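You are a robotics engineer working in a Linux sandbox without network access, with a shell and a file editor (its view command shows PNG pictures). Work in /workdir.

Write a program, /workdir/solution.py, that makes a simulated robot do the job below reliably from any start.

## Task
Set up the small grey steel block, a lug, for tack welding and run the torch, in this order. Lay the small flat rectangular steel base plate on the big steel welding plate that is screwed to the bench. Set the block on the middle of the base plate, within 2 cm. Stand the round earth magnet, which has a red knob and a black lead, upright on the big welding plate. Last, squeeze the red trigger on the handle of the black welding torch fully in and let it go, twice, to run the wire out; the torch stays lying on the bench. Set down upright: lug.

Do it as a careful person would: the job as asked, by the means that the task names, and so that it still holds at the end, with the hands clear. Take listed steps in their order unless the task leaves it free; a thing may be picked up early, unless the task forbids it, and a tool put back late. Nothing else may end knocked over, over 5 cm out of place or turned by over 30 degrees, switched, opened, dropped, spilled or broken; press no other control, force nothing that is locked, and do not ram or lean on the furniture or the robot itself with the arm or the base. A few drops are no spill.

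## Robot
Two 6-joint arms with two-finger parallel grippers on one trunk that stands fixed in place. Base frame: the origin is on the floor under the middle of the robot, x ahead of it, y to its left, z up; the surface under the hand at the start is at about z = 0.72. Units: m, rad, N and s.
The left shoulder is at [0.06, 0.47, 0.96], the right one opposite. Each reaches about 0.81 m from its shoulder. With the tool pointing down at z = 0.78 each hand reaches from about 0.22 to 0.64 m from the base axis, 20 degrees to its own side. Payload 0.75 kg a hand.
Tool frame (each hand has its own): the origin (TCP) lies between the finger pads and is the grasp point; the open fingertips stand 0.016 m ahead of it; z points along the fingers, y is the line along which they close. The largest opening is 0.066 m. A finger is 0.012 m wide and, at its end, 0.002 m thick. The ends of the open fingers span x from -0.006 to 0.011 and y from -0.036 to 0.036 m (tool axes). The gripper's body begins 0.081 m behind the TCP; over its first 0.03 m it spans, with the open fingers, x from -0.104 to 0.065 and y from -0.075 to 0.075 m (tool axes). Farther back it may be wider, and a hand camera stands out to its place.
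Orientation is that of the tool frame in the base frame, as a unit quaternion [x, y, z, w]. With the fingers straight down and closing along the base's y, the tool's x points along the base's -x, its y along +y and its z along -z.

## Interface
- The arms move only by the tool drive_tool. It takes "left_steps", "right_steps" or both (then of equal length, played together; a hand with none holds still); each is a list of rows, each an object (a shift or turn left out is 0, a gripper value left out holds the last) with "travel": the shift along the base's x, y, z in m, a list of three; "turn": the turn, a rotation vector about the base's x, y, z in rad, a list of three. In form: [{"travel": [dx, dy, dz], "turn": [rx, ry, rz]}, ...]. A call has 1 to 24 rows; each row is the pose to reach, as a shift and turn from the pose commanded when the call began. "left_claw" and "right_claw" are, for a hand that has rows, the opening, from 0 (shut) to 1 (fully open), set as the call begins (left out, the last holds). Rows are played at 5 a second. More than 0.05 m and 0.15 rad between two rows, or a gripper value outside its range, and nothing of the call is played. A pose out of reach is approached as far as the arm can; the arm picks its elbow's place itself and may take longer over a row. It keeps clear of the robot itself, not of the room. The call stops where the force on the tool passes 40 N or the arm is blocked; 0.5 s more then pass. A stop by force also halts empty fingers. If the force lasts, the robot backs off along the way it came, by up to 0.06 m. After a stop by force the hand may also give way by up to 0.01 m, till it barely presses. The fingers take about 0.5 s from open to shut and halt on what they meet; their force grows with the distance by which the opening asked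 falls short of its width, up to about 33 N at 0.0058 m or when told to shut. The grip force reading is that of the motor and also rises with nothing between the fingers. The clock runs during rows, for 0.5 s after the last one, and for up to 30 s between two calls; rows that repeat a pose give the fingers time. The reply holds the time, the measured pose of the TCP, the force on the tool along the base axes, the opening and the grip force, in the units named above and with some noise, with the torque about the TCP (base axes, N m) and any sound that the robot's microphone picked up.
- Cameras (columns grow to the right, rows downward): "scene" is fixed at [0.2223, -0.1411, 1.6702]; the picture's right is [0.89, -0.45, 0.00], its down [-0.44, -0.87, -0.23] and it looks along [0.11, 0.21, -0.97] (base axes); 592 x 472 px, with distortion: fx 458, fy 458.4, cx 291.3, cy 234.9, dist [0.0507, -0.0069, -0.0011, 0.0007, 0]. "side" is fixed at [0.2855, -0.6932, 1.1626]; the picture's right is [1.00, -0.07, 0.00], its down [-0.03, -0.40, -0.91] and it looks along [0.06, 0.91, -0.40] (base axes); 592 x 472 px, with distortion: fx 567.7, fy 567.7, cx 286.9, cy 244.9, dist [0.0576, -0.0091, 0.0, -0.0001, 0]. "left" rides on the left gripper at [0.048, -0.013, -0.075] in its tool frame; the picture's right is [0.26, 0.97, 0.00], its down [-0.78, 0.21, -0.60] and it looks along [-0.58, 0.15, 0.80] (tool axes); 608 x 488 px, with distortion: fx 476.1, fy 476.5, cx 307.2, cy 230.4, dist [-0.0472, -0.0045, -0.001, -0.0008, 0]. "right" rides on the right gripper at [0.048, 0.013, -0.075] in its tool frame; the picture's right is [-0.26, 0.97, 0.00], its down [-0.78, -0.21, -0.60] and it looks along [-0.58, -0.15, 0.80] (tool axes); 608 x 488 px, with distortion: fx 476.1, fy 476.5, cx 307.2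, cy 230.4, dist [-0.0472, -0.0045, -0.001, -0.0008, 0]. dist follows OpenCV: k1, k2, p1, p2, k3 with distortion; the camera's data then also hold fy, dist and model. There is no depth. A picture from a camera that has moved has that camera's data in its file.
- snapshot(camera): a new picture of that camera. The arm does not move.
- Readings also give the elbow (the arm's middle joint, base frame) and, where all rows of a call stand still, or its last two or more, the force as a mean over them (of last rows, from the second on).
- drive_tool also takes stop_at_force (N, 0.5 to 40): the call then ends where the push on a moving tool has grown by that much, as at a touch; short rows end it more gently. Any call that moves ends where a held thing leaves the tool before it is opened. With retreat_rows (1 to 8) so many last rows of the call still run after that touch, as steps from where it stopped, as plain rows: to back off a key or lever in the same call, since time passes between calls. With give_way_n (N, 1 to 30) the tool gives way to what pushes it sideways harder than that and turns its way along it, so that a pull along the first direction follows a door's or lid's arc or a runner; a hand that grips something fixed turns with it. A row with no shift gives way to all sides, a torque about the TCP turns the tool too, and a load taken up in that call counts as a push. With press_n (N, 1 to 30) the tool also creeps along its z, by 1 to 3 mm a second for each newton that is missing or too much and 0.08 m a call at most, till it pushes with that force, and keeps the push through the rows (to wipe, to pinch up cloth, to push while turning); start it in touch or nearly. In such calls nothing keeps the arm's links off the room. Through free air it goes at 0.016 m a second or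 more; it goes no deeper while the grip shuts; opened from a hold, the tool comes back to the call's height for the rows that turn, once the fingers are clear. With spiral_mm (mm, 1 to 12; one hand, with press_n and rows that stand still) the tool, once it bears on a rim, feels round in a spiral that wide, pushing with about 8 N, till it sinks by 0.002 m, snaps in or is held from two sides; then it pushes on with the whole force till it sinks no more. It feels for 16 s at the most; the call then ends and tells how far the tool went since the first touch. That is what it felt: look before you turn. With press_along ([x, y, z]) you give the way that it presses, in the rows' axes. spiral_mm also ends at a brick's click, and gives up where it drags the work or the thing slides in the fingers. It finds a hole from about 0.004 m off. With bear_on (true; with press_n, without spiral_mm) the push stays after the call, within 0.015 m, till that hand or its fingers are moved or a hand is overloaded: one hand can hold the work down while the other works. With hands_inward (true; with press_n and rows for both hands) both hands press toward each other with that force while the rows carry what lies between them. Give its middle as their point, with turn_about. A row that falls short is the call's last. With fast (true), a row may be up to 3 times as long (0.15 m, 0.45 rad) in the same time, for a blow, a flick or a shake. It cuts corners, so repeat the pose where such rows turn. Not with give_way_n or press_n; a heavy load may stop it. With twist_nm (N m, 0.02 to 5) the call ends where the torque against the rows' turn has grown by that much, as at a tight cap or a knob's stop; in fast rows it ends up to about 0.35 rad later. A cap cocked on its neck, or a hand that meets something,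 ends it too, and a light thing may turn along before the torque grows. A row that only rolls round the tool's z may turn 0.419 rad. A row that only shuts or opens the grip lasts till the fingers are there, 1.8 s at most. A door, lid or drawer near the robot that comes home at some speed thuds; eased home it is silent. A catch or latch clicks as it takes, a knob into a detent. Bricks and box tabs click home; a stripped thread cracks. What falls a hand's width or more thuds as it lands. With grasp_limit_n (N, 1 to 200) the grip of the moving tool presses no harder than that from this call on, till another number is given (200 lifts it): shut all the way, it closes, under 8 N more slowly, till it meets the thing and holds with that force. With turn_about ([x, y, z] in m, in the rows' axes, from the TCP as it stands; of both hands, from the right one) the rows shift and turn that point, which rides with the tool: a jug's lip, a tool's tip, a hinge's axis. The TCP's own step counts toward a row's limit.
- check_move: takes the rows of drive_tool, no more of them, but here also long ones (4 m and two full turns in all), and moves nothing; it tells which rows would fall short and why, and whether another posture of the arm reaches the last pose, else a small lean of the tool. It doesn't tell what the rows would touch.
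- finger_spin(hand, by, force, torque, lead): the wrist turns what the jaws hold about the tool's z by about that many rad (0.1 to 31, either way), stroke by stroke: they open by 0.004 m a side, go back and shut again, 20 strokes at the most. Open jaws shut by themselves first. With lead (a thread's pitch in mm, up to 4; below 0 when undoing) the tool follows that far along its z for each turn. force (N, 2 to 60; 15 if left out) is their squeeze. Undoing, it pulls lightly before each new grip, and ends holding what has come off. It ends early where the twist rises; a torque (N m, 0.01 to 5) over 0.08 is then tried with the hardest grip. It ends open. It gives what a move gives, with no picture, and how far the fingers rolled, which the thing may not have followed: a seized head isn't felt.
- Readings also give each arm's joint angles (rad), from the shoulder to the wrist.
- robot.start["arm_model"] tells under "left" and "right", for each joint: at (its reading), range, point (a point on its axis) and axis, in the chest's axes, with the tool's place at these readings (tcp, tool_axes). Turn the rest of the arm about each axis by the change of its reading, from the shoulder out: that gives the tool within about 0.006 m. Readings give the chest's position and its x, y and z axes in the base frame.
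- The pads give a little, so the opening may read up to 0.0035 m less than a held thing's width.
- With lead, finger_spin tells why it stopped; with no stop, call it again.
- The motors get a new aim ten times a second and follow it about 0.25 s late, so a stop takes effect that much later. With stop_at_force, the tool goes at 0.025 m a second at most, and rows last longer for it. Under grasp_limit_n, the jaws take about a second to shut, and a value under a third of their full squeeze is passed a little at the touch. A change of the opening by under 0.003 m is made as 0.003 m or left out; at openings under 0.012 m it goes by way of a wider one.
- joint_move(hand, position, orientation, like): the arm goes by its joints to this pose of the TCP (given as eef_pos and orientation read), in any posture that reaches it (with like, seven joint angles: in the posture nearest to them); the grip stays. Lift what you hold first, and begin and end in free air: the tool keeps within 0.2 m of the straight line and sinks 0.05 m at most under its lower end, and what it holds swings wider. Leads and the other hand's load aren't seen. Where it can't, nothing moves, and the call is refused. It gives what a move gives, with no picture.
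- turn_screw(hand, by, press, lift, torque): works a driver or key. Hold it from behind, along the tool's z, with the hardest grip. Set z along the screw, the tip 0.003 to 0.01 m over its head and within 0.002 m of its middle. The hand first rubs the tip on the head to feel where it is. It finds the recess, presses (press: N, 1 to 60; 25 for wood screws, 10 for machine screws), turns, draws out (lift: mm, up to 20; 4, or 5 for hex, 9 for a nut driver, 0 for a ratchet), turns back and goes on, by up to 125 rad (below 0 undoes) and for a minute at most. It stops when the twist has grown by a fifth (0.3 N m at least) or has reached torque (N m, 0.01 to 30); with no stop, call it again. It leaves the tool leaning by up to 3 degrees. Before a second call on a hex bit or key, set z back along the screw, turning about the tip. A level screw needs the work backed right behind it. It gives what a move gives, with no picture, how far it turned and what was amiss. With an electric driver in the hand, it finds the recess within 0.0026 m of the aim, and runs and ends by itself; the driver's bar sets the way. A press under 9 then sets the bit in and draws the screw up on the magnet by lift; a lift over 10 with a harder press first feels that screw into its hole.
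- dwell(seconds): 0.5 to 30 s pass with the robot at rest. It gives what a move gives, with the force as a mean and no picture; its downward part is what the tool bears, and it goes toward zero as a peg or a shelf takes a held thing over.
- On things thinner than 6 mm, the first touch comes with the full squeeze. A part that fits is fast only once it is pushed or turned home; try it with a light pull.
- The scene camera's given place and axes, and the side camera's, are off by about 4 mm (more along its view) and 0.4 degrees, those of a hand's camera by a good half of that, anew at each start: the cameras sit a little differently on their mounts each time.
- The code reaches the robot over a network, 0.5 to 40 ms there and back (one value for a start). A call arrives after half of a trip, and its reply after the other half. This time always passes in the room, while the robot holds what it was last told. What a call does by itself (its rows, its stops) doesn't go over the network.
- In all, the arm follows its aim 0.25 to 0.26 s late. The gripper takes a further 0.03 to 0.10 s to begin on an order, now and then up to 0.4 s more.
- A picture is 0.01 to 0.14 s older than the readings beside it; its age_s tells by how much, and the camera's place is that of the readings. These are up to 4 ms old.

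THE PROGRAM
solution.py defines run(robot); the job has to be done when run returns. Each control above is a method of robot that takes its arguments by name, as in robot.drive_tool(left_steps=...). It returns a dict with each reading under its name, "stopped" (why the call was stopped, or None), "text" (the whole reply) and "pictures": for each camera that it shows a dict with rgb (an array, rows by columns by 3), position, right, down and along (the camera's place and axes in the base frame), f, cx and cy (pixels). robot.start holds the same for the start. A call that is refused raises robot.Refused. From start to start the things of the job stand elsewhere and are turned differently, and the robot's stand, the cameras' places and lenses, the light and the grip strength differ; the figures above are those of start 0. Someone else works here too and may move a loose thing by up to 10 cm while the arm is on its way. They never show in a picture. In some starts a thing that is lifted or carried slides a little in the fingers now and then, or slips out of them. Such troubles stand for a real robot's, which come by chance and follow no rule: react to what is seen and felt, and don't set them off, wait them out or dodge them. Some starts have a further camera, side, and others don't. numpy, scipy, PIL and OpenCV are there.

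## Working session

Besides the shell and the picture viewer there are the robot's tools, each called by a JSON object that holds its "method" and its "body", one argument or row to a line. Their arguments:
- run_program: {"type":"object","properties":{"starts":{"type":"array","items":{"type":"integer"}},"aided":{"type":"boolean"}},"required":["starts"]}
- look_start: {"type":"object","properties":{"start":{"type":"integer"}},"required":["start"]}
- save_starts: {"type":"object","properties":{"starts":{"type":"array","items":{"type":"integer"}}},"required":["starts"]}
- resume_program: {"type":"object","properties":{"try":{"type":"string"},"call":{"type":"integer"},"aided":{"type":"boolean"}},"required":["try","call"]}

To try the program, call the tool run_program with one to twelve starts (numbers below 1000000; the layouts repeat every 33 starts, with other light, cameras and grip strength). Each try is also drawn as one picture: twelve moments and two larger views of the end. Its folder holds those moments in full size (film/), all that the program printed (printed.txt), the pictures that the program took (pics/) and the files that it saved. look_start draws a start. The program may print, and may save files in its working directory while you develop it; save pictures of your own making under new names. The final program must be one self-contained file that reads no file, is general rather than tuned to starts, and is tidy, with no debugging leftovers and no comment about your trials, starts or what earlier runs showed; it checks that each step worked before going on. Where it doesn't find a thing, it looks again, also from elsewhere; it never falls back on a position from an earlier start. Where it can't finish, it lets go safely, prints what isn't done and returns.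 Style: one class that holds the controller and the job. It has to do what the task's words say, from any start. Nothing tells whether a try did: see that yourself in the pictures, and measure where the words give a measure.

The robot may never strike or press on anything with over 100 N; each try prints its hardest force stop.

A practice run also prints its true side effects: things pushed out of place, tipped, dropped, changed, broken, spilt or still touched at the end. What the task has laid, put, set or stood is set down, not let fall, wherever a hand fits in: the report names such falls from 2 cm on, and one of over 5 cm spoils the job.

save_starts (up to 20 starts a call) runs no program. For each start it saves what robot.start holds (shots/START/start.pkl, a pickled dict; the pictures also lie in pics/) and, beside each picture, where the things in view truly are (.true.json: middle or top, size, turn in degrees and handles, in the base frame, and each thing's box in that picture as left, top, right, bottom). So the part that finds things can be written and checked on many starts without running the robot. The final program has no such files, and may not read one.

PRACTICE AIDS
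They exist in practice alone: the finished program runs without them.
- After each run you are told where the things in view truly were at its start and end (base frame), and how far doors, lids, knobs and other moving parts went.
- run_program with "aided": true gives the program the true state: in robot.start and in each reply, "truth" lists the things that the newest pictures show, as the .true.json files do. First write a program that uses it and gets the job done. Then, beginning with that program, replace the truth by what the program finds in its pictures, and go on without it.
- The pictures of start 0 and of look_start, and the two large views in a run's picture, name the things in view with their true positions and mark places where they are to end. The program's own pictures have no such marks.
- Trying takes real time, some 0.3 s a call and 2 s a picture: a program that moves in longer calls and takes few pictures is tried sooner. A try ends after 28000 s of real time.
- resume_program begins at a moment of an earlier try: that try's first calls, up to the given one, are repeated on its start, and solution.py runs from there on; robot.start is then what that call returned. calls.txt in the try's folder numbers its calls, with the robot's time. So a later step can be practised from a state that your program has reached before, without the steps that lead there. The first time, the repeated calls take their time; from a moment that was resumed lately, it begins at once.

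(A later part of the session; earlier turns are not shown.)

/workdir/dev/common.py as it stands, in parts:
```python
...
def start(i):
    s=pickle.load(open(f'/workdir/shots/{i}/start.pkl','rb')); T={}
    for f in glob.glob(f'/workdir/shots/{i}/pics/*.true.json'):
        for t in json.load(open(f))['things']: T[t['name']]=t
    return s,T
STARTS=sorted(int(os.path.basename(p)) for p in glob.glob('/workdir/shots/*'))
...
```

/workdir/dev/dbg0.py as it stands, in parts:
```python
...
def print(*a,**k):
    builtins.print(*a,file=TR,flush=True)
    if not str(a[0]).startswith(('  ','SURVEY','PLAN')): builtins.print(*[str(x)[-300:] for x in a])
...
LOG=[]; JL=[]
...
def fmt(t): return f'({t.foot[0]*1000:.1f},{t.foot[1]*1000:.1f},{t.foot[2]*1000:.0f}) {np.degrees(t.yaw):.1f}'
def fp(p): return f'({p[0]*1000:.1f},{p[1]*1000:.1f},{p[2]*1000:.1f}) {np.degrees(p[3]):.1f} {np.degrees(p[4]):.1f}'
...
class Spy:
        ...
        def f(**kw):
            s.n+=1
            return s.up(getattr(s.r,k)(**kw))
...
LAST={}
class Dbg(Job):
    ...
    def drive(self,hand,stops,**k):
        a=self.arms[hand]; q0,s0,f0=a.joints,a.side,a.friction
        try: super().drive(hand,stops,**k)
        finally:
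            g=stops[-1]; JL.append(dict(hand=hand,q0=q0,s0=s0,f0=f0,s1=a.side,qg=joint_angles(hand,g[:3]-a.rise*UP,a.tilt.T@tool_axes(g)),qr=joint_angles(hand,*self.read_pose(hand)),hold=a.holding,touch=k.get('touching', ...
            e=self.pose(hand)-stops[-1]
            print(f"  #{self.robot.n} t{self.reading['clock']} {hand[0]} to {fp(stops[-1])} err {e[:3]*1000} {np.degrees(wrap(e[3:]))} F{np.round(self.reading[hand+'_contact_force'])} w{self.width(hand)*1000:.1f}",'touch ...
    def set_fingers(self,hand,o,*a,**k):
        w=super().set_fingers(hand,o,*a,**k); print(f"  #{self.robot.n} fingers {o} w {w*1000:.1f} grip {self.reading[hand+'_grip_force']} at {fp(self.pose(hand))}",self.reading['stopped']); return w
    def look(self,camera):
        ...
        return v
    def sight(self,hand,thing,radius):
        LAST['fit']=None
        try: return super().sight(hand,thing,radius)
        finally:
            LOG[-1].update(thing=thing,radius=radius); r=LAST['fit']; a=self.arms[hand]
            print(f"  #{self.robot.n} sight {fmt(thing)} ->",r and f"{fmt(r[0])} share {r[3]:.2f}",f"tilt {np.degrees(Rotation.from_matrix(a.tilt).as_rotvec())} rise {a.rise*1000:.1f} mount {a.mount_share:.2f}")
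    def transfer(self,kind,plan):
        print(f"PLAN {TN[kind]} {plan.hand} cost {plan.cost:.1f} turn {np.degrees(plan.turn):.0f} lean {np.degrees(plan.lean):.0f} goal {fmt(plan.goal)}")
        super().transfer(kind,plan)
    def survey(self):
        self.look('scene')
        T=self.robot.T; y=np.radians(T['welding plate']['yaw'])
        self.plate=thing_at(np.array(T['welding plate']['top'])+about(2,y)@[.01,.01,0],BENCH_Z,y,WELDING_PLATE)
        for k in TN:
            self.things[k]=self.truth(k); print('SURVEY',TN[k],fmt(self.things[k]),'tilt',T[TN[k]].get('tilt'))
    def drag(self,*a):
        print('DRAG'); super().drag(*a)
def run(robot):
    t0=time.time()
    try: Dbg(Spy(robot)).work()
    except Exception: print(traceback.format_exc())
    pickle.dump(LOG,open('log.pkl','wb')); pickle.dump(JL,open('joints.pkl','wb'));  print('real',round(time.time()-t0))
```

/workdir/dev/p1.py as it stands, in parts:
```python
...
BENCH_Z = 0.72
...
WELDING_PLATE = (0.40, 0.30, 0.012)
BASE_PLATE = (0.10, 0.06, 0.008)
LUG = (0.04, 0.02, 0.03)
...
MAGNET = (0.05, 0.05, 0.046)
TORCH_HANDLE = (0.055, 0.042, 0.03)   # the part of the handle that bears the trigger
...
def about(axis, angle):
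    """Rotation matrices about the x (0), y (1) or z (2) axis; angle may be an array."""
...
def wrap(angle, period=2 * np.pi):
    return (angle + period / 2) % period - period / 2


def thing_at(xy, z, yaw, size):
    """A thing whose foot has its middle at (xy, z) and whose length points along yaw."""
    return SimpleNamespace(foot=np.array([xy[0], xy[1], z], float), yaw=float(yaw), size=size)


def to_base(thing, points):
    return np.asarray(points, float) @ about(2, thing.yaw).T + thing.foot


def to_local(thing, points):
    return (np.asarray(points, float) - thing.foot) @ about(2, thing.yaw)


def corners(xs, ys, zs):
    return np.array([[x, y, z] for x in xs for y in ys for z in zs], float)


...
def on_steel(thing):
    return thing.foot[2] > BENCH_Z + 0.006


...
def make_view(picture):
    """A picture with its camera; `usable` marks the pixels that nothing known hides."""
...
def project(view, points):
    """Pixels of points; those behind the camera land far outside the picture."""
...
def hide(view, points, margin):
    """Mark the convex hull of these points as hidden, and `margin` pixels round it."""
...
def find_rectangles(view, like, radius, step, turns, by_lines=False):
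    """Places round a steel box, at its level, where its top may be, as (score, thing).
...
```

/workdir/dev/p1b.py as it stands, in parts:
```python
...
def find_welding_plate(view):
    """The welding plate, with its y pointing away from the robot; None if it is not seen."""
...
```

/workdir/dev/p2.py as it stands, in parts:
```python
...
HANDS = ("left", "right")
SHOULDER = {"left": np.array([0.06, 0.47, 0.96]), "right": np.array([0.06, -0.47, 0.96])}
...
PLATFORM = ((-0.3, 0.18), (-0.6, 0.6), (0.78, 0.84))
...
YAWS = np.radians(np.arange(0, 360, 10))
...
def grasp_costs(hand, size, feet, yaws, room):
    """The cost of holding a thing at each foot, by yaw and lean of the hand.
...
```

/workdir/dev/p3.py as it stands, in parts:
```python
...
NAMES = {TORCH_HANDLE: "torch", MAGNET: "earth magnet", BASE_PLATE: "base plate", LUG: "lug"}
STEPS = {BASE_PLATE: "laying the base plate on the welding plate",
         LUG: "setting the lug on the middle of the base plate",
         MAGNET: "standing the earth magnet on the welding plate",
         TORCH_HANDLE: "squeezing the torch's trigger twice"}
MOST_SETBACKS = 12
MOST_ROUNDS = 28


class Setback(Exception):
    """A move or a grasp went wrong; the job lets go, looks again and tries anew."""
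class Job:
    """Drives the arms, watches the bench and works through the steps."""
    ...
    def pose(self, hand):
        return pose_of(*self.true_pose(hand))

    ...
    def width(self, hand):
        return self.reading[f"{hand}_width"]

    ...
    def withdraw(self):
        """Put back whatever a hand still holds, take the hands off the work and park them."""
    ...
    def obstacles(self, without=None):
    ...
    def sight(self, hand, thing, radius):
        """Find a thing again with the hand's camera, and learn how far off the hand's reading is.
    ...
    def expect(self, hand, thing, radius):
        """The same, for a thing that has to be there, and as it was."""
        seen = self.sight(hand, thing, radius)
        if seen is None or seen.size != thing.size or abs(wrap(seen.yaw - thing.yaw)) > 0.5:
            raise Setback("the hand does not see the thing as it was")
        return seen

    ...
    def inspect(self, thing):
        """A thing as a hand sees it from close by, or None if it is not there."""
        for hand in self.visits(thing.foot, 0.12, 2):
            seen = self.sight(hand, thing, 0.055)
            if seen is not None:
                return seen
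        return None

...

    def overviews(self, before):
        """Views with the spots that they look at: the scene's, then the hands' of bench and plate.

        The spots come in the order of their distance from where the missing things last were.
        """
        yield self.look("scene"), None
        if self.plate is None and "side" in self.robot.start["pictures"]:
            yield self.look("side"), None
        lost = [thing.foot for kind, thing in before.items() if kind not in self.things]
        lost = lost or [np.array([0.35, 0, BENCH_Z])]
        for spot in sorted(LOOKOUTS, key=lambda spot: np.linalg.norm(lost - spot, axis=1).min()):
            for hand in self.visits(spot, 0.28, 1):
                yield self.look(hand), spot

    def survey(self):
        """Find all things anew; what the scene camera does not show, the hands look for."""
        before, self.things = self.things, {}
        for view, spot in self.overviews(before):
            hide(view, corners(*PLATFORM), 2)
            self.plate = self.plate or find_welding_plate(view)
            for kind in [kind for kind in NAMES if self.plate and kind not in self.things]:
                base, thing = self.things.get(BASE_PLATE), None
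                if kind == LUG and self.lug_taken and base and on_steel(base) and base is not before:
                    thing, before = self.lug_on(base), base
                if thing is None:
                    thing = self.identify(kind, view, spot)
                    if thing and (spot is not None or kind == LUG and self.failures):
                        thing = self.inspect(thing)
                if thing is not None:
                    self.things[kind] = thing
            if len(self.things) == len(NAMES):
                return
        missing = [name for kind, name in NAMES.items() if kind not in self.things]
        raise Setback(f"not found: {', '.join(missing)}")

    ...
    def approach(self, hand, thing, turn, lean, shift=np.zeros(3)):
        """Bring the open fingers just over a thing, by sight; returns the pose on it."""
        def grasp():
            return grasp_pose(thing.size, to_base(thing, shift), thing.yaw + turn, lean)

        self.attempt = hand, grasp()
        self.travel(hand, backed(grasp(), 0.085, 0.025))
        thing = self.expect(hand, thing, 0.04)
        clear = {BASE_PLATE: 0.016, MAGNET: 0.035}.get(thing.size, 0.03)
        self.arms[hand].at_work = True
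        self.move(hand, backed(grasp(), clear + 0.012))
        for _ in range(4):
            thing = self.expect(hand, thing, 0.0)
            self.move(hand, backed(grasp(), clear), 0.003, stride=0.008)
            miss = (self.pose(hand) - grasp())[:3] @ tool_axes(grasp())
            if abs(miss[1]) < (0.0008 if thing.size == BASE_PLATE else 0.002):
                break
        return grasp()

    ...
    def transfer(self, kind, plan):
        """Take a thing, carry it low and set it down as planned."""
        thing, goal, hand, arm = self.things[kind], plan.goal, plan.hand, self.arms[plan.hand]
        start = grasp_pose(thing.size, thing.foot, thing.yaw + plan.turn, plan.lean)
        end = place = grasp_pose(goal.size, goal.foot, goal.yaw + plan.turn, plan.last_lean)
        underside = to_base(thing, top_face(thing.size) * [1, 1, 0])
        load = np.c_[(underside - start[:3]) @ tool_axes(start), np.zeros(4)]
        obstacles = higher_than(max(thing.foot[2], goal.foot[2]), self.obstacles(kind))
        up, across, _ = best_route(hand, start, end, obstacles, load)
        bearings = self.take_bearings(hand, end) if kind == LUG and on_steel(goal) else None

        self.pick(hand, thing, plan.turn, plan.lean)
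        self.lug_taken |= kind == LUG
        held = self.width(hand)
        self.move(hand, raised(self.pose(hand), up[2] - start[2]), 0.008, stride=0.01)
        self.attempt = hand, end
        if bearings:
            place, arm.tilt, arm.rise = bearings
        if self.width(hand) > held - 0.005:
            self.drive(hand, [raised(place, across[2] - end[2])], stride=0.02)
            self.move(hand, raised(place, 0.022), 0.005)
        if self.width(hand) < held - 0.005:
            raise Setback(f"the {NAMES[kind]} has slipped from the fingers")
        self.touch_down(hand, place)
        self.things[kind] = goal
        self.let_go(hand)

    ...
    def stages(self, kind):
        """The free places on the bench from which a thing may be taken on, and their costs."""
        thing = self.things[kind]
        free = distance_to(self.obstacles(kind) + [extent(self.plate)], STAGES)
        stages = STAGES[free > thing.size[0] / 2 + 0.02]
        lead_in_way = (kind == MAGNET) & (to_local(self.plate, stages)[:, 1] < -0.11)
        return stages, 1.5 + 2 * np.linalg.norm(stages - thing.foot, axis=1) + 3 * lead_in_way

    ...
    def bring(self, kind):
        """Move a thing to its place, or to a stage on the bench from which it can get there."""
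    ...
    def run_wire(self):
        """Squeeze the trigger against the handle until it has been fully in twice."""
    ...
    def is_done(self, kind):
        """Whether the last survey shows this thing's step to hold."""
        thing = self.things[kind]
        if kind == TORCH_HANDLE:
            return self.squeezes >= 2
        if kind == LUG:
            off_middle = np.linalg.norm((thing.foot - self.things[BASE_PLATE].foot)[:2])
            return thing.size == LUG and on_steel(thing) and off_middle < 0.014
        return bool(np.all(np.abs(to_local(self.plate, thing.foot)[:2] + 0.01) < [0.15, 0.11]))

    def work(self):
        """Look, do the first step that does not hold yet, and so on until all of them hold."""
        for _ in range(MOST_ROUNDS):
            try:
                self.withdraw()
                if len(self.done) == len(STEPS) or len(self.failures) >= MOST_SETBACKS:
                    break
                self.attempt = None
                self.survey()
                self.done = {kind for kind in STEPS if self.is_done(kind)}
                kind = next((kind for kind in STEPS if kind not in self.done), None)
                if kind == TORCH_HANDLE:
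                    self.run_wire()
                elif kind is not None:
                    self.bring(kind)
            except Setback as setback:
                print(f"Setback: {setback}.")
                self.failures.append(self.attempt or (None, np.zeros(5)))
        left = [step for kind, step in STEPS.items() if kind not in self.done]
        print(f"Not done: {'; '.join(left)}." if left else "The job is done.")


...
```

```bash
cd /workdir/dev; python - <<'E'
s=open('p3.py').read()
def rep(a,b):
    global s
    assert s.count(a)==1,(s.count(a),a)
    s=s.replace(a,b)
a=s.index('            for kind in [kind for kind in NAMES if self.plate and'); b=s.index('            if len(self.things) == len(NAMES):')
s=s[:a]+'''            for kind in NAMES:
                if self.plate is not None and kind not in self.things:
                    self.locate(kind, view, spot)
'''+s[b:]
rep('''    def overviews(self, before):''','''    def locate(self, kind, view, spot):
        """Note a thing if this view shows it.

        A hand checks what was seen from afar, a lug that may have toppled, and whether the
        lug stands on the base plate, where the scene camera cannot make it out.
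        """
        thing = self.identify(kind, view, spot)
        if thing and (spot is not None or kind == LUG and self.failures):
            thing = self.inspect(thing)
        if thing is None:
            return
        self.things[kind] = thing
        if kind == BASE_PLATE and on_steel(thing) and self.lug_taken:
            lug = self.lug_on(thing)
            if lug is not None:
                self.things[LUG] = lug

    def overviews(self, before):''')
rep('''MOST_SETBACKS = 12
MOST_ROUNDS = 28
''','''ROUNDS = 20   # of looking and acting, before the job is given up
''')
rep('''        for _ in range(MOST_ROUNDS):
            try:
                self.withdraw()
                if len(self.done) == len(STEPS) or len(self.failures) >= MOST_SETBACKS:
''','''        for count in range(ROUNDS + 3):
            try:
                self.withdraw()
                if len(self.done) == len(STEPS) or count >= ROUNDS:
''')
rep('''        """Whether the last survey shows this thing's step to hold."""
        thing = self.things[kind]
''','''        """Whether this thing's step holds; one that held before is judged less strictly."""
        thing, slack = self.things[kind], 0.007 * (kind in self.done)
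''')
rep('''off_middle < 0.014
        return bool(np.all(np.abs(to_local(self.plate, thing.foot)[:2] + 0.01) < [0.15, 0.11]))
''','''off_middle < 0.012 + slack
        return np.all(np.abs(to_local(self.plate, thing.foot)[:2] + 0.01) - slack < [0.15, 0.11])
''')
rep('''        self.lug_taken |= kind == LUG
        held = self.width(hand)
''','''        self.lug_taken |= kind == LUG
        held, self.attempt = self.width(hand), None
''')
rep("thing = self.expect(hand, thing, 0.04)\n        clear","thing = self.expect(hand, thing, 0.045)\n        clear")
open('p3.py','w').write(s)

s=open('dbg0.py').read()
a=s.index('    def sight(self,hand')
s=s[:a]+'''    def sight(self,hand,thing,radius):
        LAST['fit']=None; r=super().sight(hand,thing,radius)
        LOG[-1].update(thing=thing,radius=radius); f=LAST['fit']; a=self.arms[hand]
        print(f"  #{self.robot.n} sight {thing.size} {fmt(thing)} ->",r and f"{fmt(r)} {r.size if r.size!=thing.size else ''}",f and f"share {f[3]:.2f}",f"tilt {np.degrees(Rotation.from_matrix(a.tilt).as_rotvec())} rise {a.rise*1000:.1f} mount {a.mount_share:.2f}")
        return r
    def identify(self,kind,view,spot):
        r=super().identify(kind,view,spot); c=sorted(LAST['found'],key=lambda x:-x[0])
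        b=[x for x in c if np.linalg.norm(x[1].foot-c[0][1].foot)>.03]
        print(f"SURVEY #{self.robot.n} {TN[kind]} {'' if spot is None else spot[:2]*1000}",r and fmt(r),f"{c[0][0] if c else 0:.2f}/{b[0][0] if b else 0:.2f}",b and fmt(b[0][1]))
        return r
    def lug_on(self,base):
        r=super().lug_on(base); print('SURVEY lug_on',r and (r.size,to_local(base,r.foot)[:2]*1000)); return r
    def transfer(self,kind,plan):
        print(f"PLAN {TN[kind]} {plan.hand} cost {plan.cost:.1f} turn {np.degrees(plan.turn):.0f} lean {np.degrees(plan.lean):.0f} goal {fmt(plan.goal)}")
        super().transfer(kind,plan)
    def drag(self,*a):
        print('DRAG'); super().drag(*a)
_lik=likeliest
def likeliest(found,least):
    LAST['found']=found; return _lik(found,least)
def run(robot):
    t0=time.time(); J=Dbg(Spy(robot))
    try: J.work()
    except Exception: print(traceback.format_exc())
    pickle.dump(LOG,open('log.pkl','wb')); print('real',round(time.time()-t0),'calls',J.robot.n,'clock',J.reading['clock'])
'''
s=s.replace("hold=a.holding,","").replace("at {fp(self.pose(hand))}\",self.reading['stopped'])","at {fp(self.pose(hand))}\",self.reading.get('heard'))")
open('dbg0.py','w').write(s)
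E
cat p1.py p1b.py p2.py p3.py dbg0.py > ../solution.py
cat > t26.py <<'E'
"""offline: survey + plans on saved starts, with a fake robot"""
import sys,time
from multiprocessing import Pool
from common import start,STARTS
exec(''.join(open(f).read() for f in ('p1.py','p1b.py','p2.py','p3.py')))
cv2.setNumThreads(1)
TN={TORCH_HANDLE:'torch trigger',MAGNET:'earth magnet',BASE_PLATE:'steel base plate',LUG:'steel lug'}
def truth(T,kind):
    t=T[TN[kind]]; c=np.array(t['centre'])
    if kind==TORCH_HANDLE:
        y=np.arctan2(t['axis'][1],t['axis'][0])-np.pi/2
        return thing_at(c+about(2,y)@[0,.016,0],BENCH_Z,y,kind)
    return thing_at(c,t['foot_top_z'][0],np.radians(t['yaw']),kind)
def one(i):
    s,T=start(i); J=Job(SimpleNamespace(start=s)); v=make_view(s['pictures']['scene']); t0=time.time()
    hide(v,corners(*PLATFORM),2)
    for h in HANDS:
        p=np.array(s[h+'_eef_pos']); e=np.array(s[h+'_elbow']); ax=Rotation.from_quat(s[h+'_orientation']).as_matrix(); w=p-ax[:,2]*.2
        cube=corners((-1,1),(-1,1),(-1,1))
        for a,b,r in ((SHOULDER[h],e,.035),(e,w,.03),(w,p-ax[:,2]*.12,.035)): hide(v,np.vstack([a+cube*r,b+cube*r]),1)
        hide(v,p+corners((-.12,.07),(-.03,.03),(-.14,-.07))@ax.T,1); hide(v,p+corners((-.025,.025),(-.075,.075),(-.11,-.03))@ax.T,1); hide(v,p+corners((-.01,.01),(-.04,.04),(-.03,.016))@ax.T,1)
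    J.plate=find_welding_plate(v); out=f'{i:3d} '
    if J.plate is None:
        out+='noW '; y=np.radians(T['welding plate']['yaw']); J.plate=thing_at(np.array(T['welding plate']['top'])+about(2,y)@[.01,.01,0],BENCH_Z,y,WELDING_PLATE)
    for k in NAMES:
        J.locate(k,v,None); t=truth(T,k)
        out+=f'{np.linalg.norm(J.things[k].foot-t.foot)*1000:3.0f}' if k in J.things else '  -'
    out+=f' {time.time()-t0:.0f}s'
    for k in NAMES: J.things[k]=truth(T,k)
    def tr(kind,plan):
        nonlocal out
        out+=f' | {NAMES[kind][:3]} {plan.hand[0]} {plan.cost:.1f} {np.degrees(plan.lean):.0f}'+('' if on_steel(plan.goal) else '*'); J.things[kind]=plan.goal
    def dr(stages,onward):
        nonlocal out
        out+=' | drag'; th=J.things[BASE_PLATE]; turn=round(th.yaw/YAWS[1])%36
        th.foot=stages[(np.minimum(onward[:,turn],20)+30*np.linalg.norm(stages-th.foot,axis=1)).argmin()].copy()
    J.transfer=tr; J.drag=dr
    for k in (BASE_PLATE,LUG,MAGNET):
        for _ in range(3):
            if J.is_done(k): break
            try: J.bring(k)
            except Setback as e: out+=f' | {e}'; break
    def ap(hand,t,turn,lean,shift):
        nonlocal out
        out+=f' | trig {hand[0]} {np.degrees(lean):.0f} {shift[:2]*1000}'; raise Setback('')
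    J.approach=ap
    try: J.run_wire()
    except Setback as e: out+=str(e)
    return out
if __name__=='__main__':
    with Pool(2) as P: print('\n'.join(P.map(one,range(33),1)))
E
time python t26.py
```

```text
  0   5  6  4  7 5s | bas l -0.2 0 | lug l 0.1 0 | ear r 5.8 50 | trig r -10 [0. 0.]
  1  10 15  9  9 5s | bas l -0.2 0 | lug l 0.1 -10 | ear l 2.4 40 | trig r -10 [ 0. -7.]
  2   5 12 13 10 5s | bas l 0.2 0 | lug l 1.9 0 | ear r 8.9 50* | ear l 0.5 20 | trig r -20 [ 0. -7.]
  3   1  7  2  - 5s | bas r 4.5 -10* | bas l -0.1 0 | lug l 1.7 0 | ear l 1.6 -30 | trig r -20 [0. 0.]
  4  10  5  8  9 5s | bas l 2.3 -10 | lug l 1.8 20 | ear r 4.1 40 | trig r -10 [ 0. -7.]
  5   5  5  1  - 5s | bas l -0.2 0 | lug l 0.2 -10 | ear l 1.2 -30 | trig r -20 [0. 0.]
  6   5  7  2  3 5s | bas l -0.2 0 | lug l 0.1 -10 | ear l 3.9 50 | trig r -20 [0. 0.]
  7   4  -  3  - 5s | bas l 0.1 0 | lug l 0.1 0 | ear r 3.0 50 | trig r -20 [0. 0.]
  8   6 13  9 10 4s | bas r 2.2 -10* | bas l -0.1 0 | lug l 0.1 0 | ear r 3.5 50 | trig r -10 [0. 0.]
  9   8  9  4  5 5s | bas l -0.0 0 | lug l 0.1 0 | ear r 3.5 40 | trig r -10 [0. 0.]
 10   -  8  8  8 5s | bas l 0.7 10 | lug l 0.0 0 | ear l 3.2 40 | trig r -10 [0. 0.]
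 11  15  7  8  6 5s | drag | bas l 0.5 -10 | lug l 0.0 0 | ear r 3.5 40 | trig r -20 [0. 0.]
 12   9  8  6  7 5s | bas r 1.6 -10 | lug r 0.5 -10 | ear r 0.4 -10 | trig r -20 [0. 0.]
 13 noW   -  4  8  - 4s | bas r 1.8 0* | bas l -0.1 0 | lug l 0.0 0 | ear l 2.2 40 | trig r -20 [0. 0.]
 14   3 10  6  8 4s | bas l 0.9 -10 | lug l 0.0 0 | ear r 8.6 50* | ear l 0.1 10 | trig r -20 [0. 0.]
 15   4 10  8  9 5s | bas l 2.5 -10 | lug l 0.6 -10 | ear l 4.0 50 | trig r -20 [0. 0.]
 16   7  3  5  6 4s | bas l 0.5 0 | lug l 0.3 10 | ear r 7.2 40* | ear l 0.6 20 | trig r -20 [0. 0.]
 17  21 20 15 11 3s | bas l 4.9 -20 | lug l 0.1 0 | ear r 4.5 50 | trig r -10 [0. 0.]
 18  13  7 12  - 4s | bas r 2.1 0* | bas l 0.1 0 | lug l 0.2 -10 | ear r 4.5 50 | trig r -10 [0. 0.]
 19  11  9  7  7 4s | bas l 0.7 -10 | lug l 0.6 0 | ear r 1.7 -30 | trig r -20 [0. 0.]
 20   3  5  3  - 4s | bas l 0.4 0 | lug l 0.5 -10 | ear r 8.9 50* | ear l 0.5 20 | trig r -20 [0. 0.]
 21   1  9  5  4 4s | bas l 13.9 -10* | bas r 11.3 40 | lug l 7.2 0* | lug r 5.3 50 | ear r 4.7 50 | trig r 0 [0. 0.]
 22  12  3  5  - 4s | drag | bas l -0.2 0 | lug l 0.6 0 | ear r 3.2 50 | trig r -20 [0. 0.]
 23   -  9 11 10 4s | bas r 1.8 0* | bas l -0.1 0 | lug l 1.4 -20 | ear r 3.9 50 | trig r -20 [ 0. -7.]
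 24  10  8  5  0 4s | bas l -0.2 0 | lug l 0.5 0 | ear l 3.7 50 | trig r -10 [0. 0.]
 25   9  3  5  7 4s | bas l 1.0 -10 | lug l 0.6 -10 | ear r 4.2 40 | trig r -10 [0. 0.]
 26   6  3 13  8 6s | bas r 4.0 -10* | bas l -0.1 0 | lug l 0.2 0 | ear r 4.1 40 | trig r 20 [0. 0.]
 27  10 12 13 12 4s | bas l 2.4 -20 | lug l 0.7 -20 | ear r 3.8 40 | trig r 20 [0. 0.]
 28  11 12  6  5 5s | bas r 1.1 10 | lug r 3.5 -30 | ear r 0.4 -20 | trig r -20 [ 0. -7.]
 29   -  -  6  4 5s | drag | bas l -0.1 0 | lug l 0.3 -10 | ear l 2.9 40 | trig r -20 [0. 0.]
 30  14 15 18 15 5s | drag | bas l 0.1 0 | lug l 0.2 0 | ear r 3.3 40 | trig r -20 [0. 0.]
 31  17 15 11 10 5s | bas l -0.1 0 | lug l 0.0 0 | ear r 6.6 40* | ear l 0.3 20 | trig r -10 [ 0. -7.]
 32   5  9  5  5 5s | bas l 0.1 0 | lug l 0.5 0 | ear r 3.5 40 | trig r -10 [ 0. -7.]
real	2m21.865s
user	4m21.326s
sys	0m9.771s
```

```bash
cd /workdir/dev; cat > t27.py <<'E'
from t26 import *
np.set_printoptions(suppress=True,precision=1,linewidth=200)
ims=[]
for i in (21,17,3,26):
    s,T=start(i); J=Job(SimpleNamespace(start=s)); y=np.radians(T['welding plate']['yaw']); J.plate=thing_at(np.array(T['welding plate']['top'])+about(2,y)@[.01,.01,0],BENCH_Z,y,WELDING_PLATE)
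    for k in NAMES: J.things[k]=truth(T,k)
    b=J.things[BASE_PLATE]; print(i,'base',b.foot*1000,round(np.degrees(b.yaw)),'W local',to_local(J.plate,b.foot)*1000,round(np.degrees(b.yaw-y)),'lug',to_local(b,J.things[LUG].foot)*1000)
    for rim in (0,1):
        room=J.room(BASE_PLATE)
        if not rim: room.obstacles=room.obstacles[:-1]
        for h in HANDS:
            c=grasp_costs(h,BASE_PLATE,b.foot,b.yaw+YAWS[::18],room)[0]
            if np.isfinite(c).any(): print('  rim',rim,h,c[0],c[1])
    ims.append(s['pictures']['scene']['rgb'])
cv2.imwrite('/workdir/view/a.png',np.vstack([np.hstack(ims[:2]),np.hstack(ims[2:])])[...,::-1])
E
python t27.py
```

```text
21 base [240. 150. 720.] 18 W local [ 130. -320.    0.] 108 lug [133.7  97.5   0. ]
  rim 0 left [2.2 1.  0.7 inf inf inf inf inf inf] [inf inf inf inf inf 2.3 2.2 3.9 7.1]
  rim 1 left [2.2 1.  0.7 inf inf inf inf inf inf] [inf inf inf inf inf 2.3 2.2 3.9 7.1]
17 base [ 242. -116.  720.] 61 W local [ 346. -318.    0.] 151 lug [360.5 110.7   0. ]
  rim 0 left [3.7 4.2 inf inf inf inf inf inf inf] [inf inf inf inf inf 4.8 3.9 4.8 7.6]
  rim 0 right [3.3 2.9 inf inf inf inf inf inf inf] [inf inf inf inf inf inf inf inf inf]
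  rim 1 left [3.7 4.2 inf inf inf inf inf inf inf] [inf inf inf inf inf 4.8 3.9 4.8 7.6]
  rim 1 right [3.3 2.9 inf inf inf inf inf inf inf] [inf inf inf inf inf inf inf inf inf]
3 base [248. -32. 720.] -63 W local [ 312. -312.    0.] 27 lug [-216.7  268.6    0. ]
  rim 0 right [2.7 2.1 2.7 inf inf inf inf inf inf] [inf inf inf inf inf 2.4 2.7 4.1 7.1]
  rim 1 right [2.7 2.1 2.7 inf inf inf inf inf inf] [inf inf inf inf inf 2.4 2.7 4.1 7.1]
26 base [261. -99. 720.] 103 W local [ 279. -349.    0.] 193 lug [ 330.3 -102.9    0. ]
  rim 0 right [inf inf inf inf 2.4 2.6 3.2 4.3 7.5] [3.1 2.4 2.1 inf inf inf inf inf inf]
  rim 1 right [inf inf inf inf 2.4 2.6 3.2 4.3 7.5] [3.1 2.4 2.1 inf inf inf inf inf inf]
```

View /workdir/view/a.png

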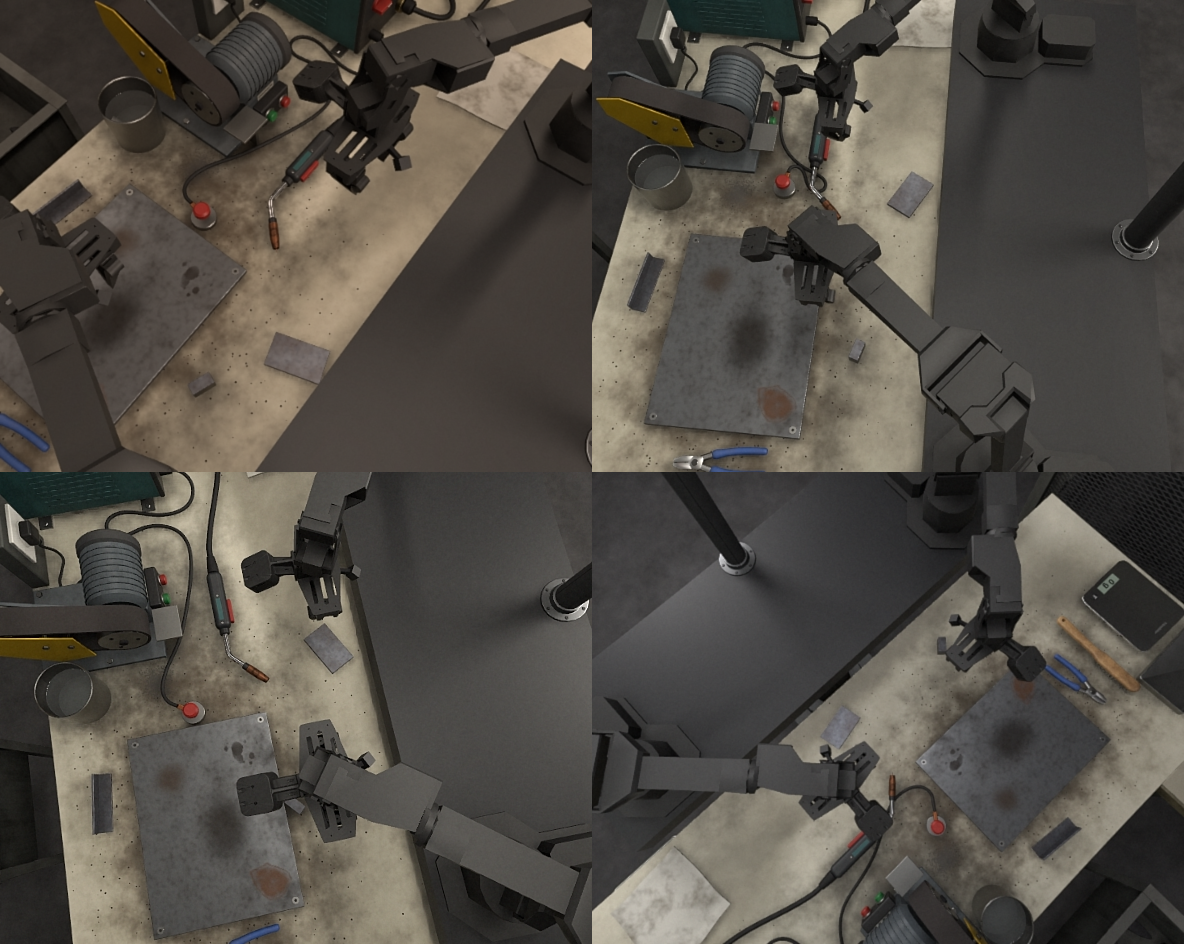

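```bash
cd /workdir/dev; cat > t28.py <<'E'
from t26 import *
def one(i):
    s,T=start(i); v=make_view(s['pictures']['scene']); hide(v,corners(*PLATFORM),2)
    y=np.radians(T['welding plate']['yaw']); W=thing_at(np.array(T['welding plate']['top'])+about(2,y)@[.01,.01,0],BENCH_Z,y,WELDING_PLATE)
    px=project(v,to_base(W,corners(np.linspace(-.2,.2,9),np.linspace(-.15,.15,7),(.012,)))); inside=np.mean((px>0).all(1)&(px<[592,472]).all(1))
    for h in HANDS:
        p=np.array(s[h+'_eef_pos']); e=np.array(s[h+'_elbow']); ax=Rotation.from_quat(s[h+'_orientation']).as_matrix(); w=p-ax[:,2]*.2
        cube=corners((-1,1),(-1,1),(-1,1))
        for a,b,r in ((SHOULDER[h],e,.035),(e,w,.03),(w,p-ax[:,2]*.12,.035)): hide(v,np.vstack([a+cube*r,b+cube*r]),1)
        hide(v,p+corners((-.12,.07),(-.03,.03),(-.14,-.07))@ax.T,1); hide(v,p+corners((-.025,.025),(-.075,.075),(-.11,-.03))@ax.T,1); hide(v,p+corners((-.01,.01),(-.04,.04),(-.03,.016))@ax.T,1)
    c=sorted(find_rectangles(v, thing_at((0.55, 0), BENCH_Z, 0, WELDING_PLATE), 0.6, 0.006,np.radians(np.arange(0, 180, 3))),key=lambda x:-x[0])
    ok=lambda t: np.linalg.norm(t.foot-W.foot)<.035 and abs(wrap(t.yaw-y,np.pi))<.15
    g=[a for a,t in c if ok(t)]; b=[a for a,t in c if not ok(t)]
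    return f'{i}: {(g or [0])[0]:.2f}/{(b or [0])[0]:.2f} in{inside:.2f}'
if __name__=='__main__':
    with Pool(2) as P: print(' | '.join(P.map(one,STARTS,1)))
E
python t28.py
```

```text
0: 0.86/0.54 in1.00 | 1: 0.74/0.63 in1.00 | 2: 0.90/0.49 in1.00 | 3: 0.86/0.56 in1.00 | 4: 0.85/0.48 in0.90 | 5: 0.75/0.68 in1.00 | 6: 0.84/0.48 in1.00 | 7: 0.72/0.52 in1.00 | 8: 0.82/0.47 in0.84 | 9: 0.85/0.48 in0.92 | 10: 0.92/0.51 in1.00 | 11: 0.79/0.37 in1.00 | 12: 0.90/0.51 in1.00 | 13: 0.49/0.45 in1.00 | 14: 0.85/0.50 in1.00 | 15: 0.75/0.50 in1.00 | 16: 0.81/0.61 in0.87 | 17: 0.90/0.77 in1.00 | 18: 0.81/0.47 in0.98 | 19: 0.87/0.46 in1.00 | 20: 0.86/0.57 in1.00 | 21: 0.00/0.83 in0.95 | 22: 0.93/0.51 in1.00 | 23: 0.88/0.50 in1.00 | 24: 0.81/0.49 in1.00 | 25: 0.89/0.43 in1.00 | 26: 0.94/0.53 in1.00 | 27: 0.94/0.56 in1.00 | 28: 0.59/0.38 in0.76 | 29: 0.79/0.60 in1.00 | 30: 0.86/0.55 in0.90 | 31: 0.77/0.64 in0.94 | 32: 0.84/0.45 in1.00 | 33: 0.87/0.49 in1.00 | 34: 0.86/0.43 in1.00 | 45: 0.81/0.49 in0.90 | 66: 0.85/0.45 in0.86 | 78: 0.90/0.48 in1.00 | 100: 0.68/0.52 in1.00 | 1000: 0.86/0.51 in1.00
```

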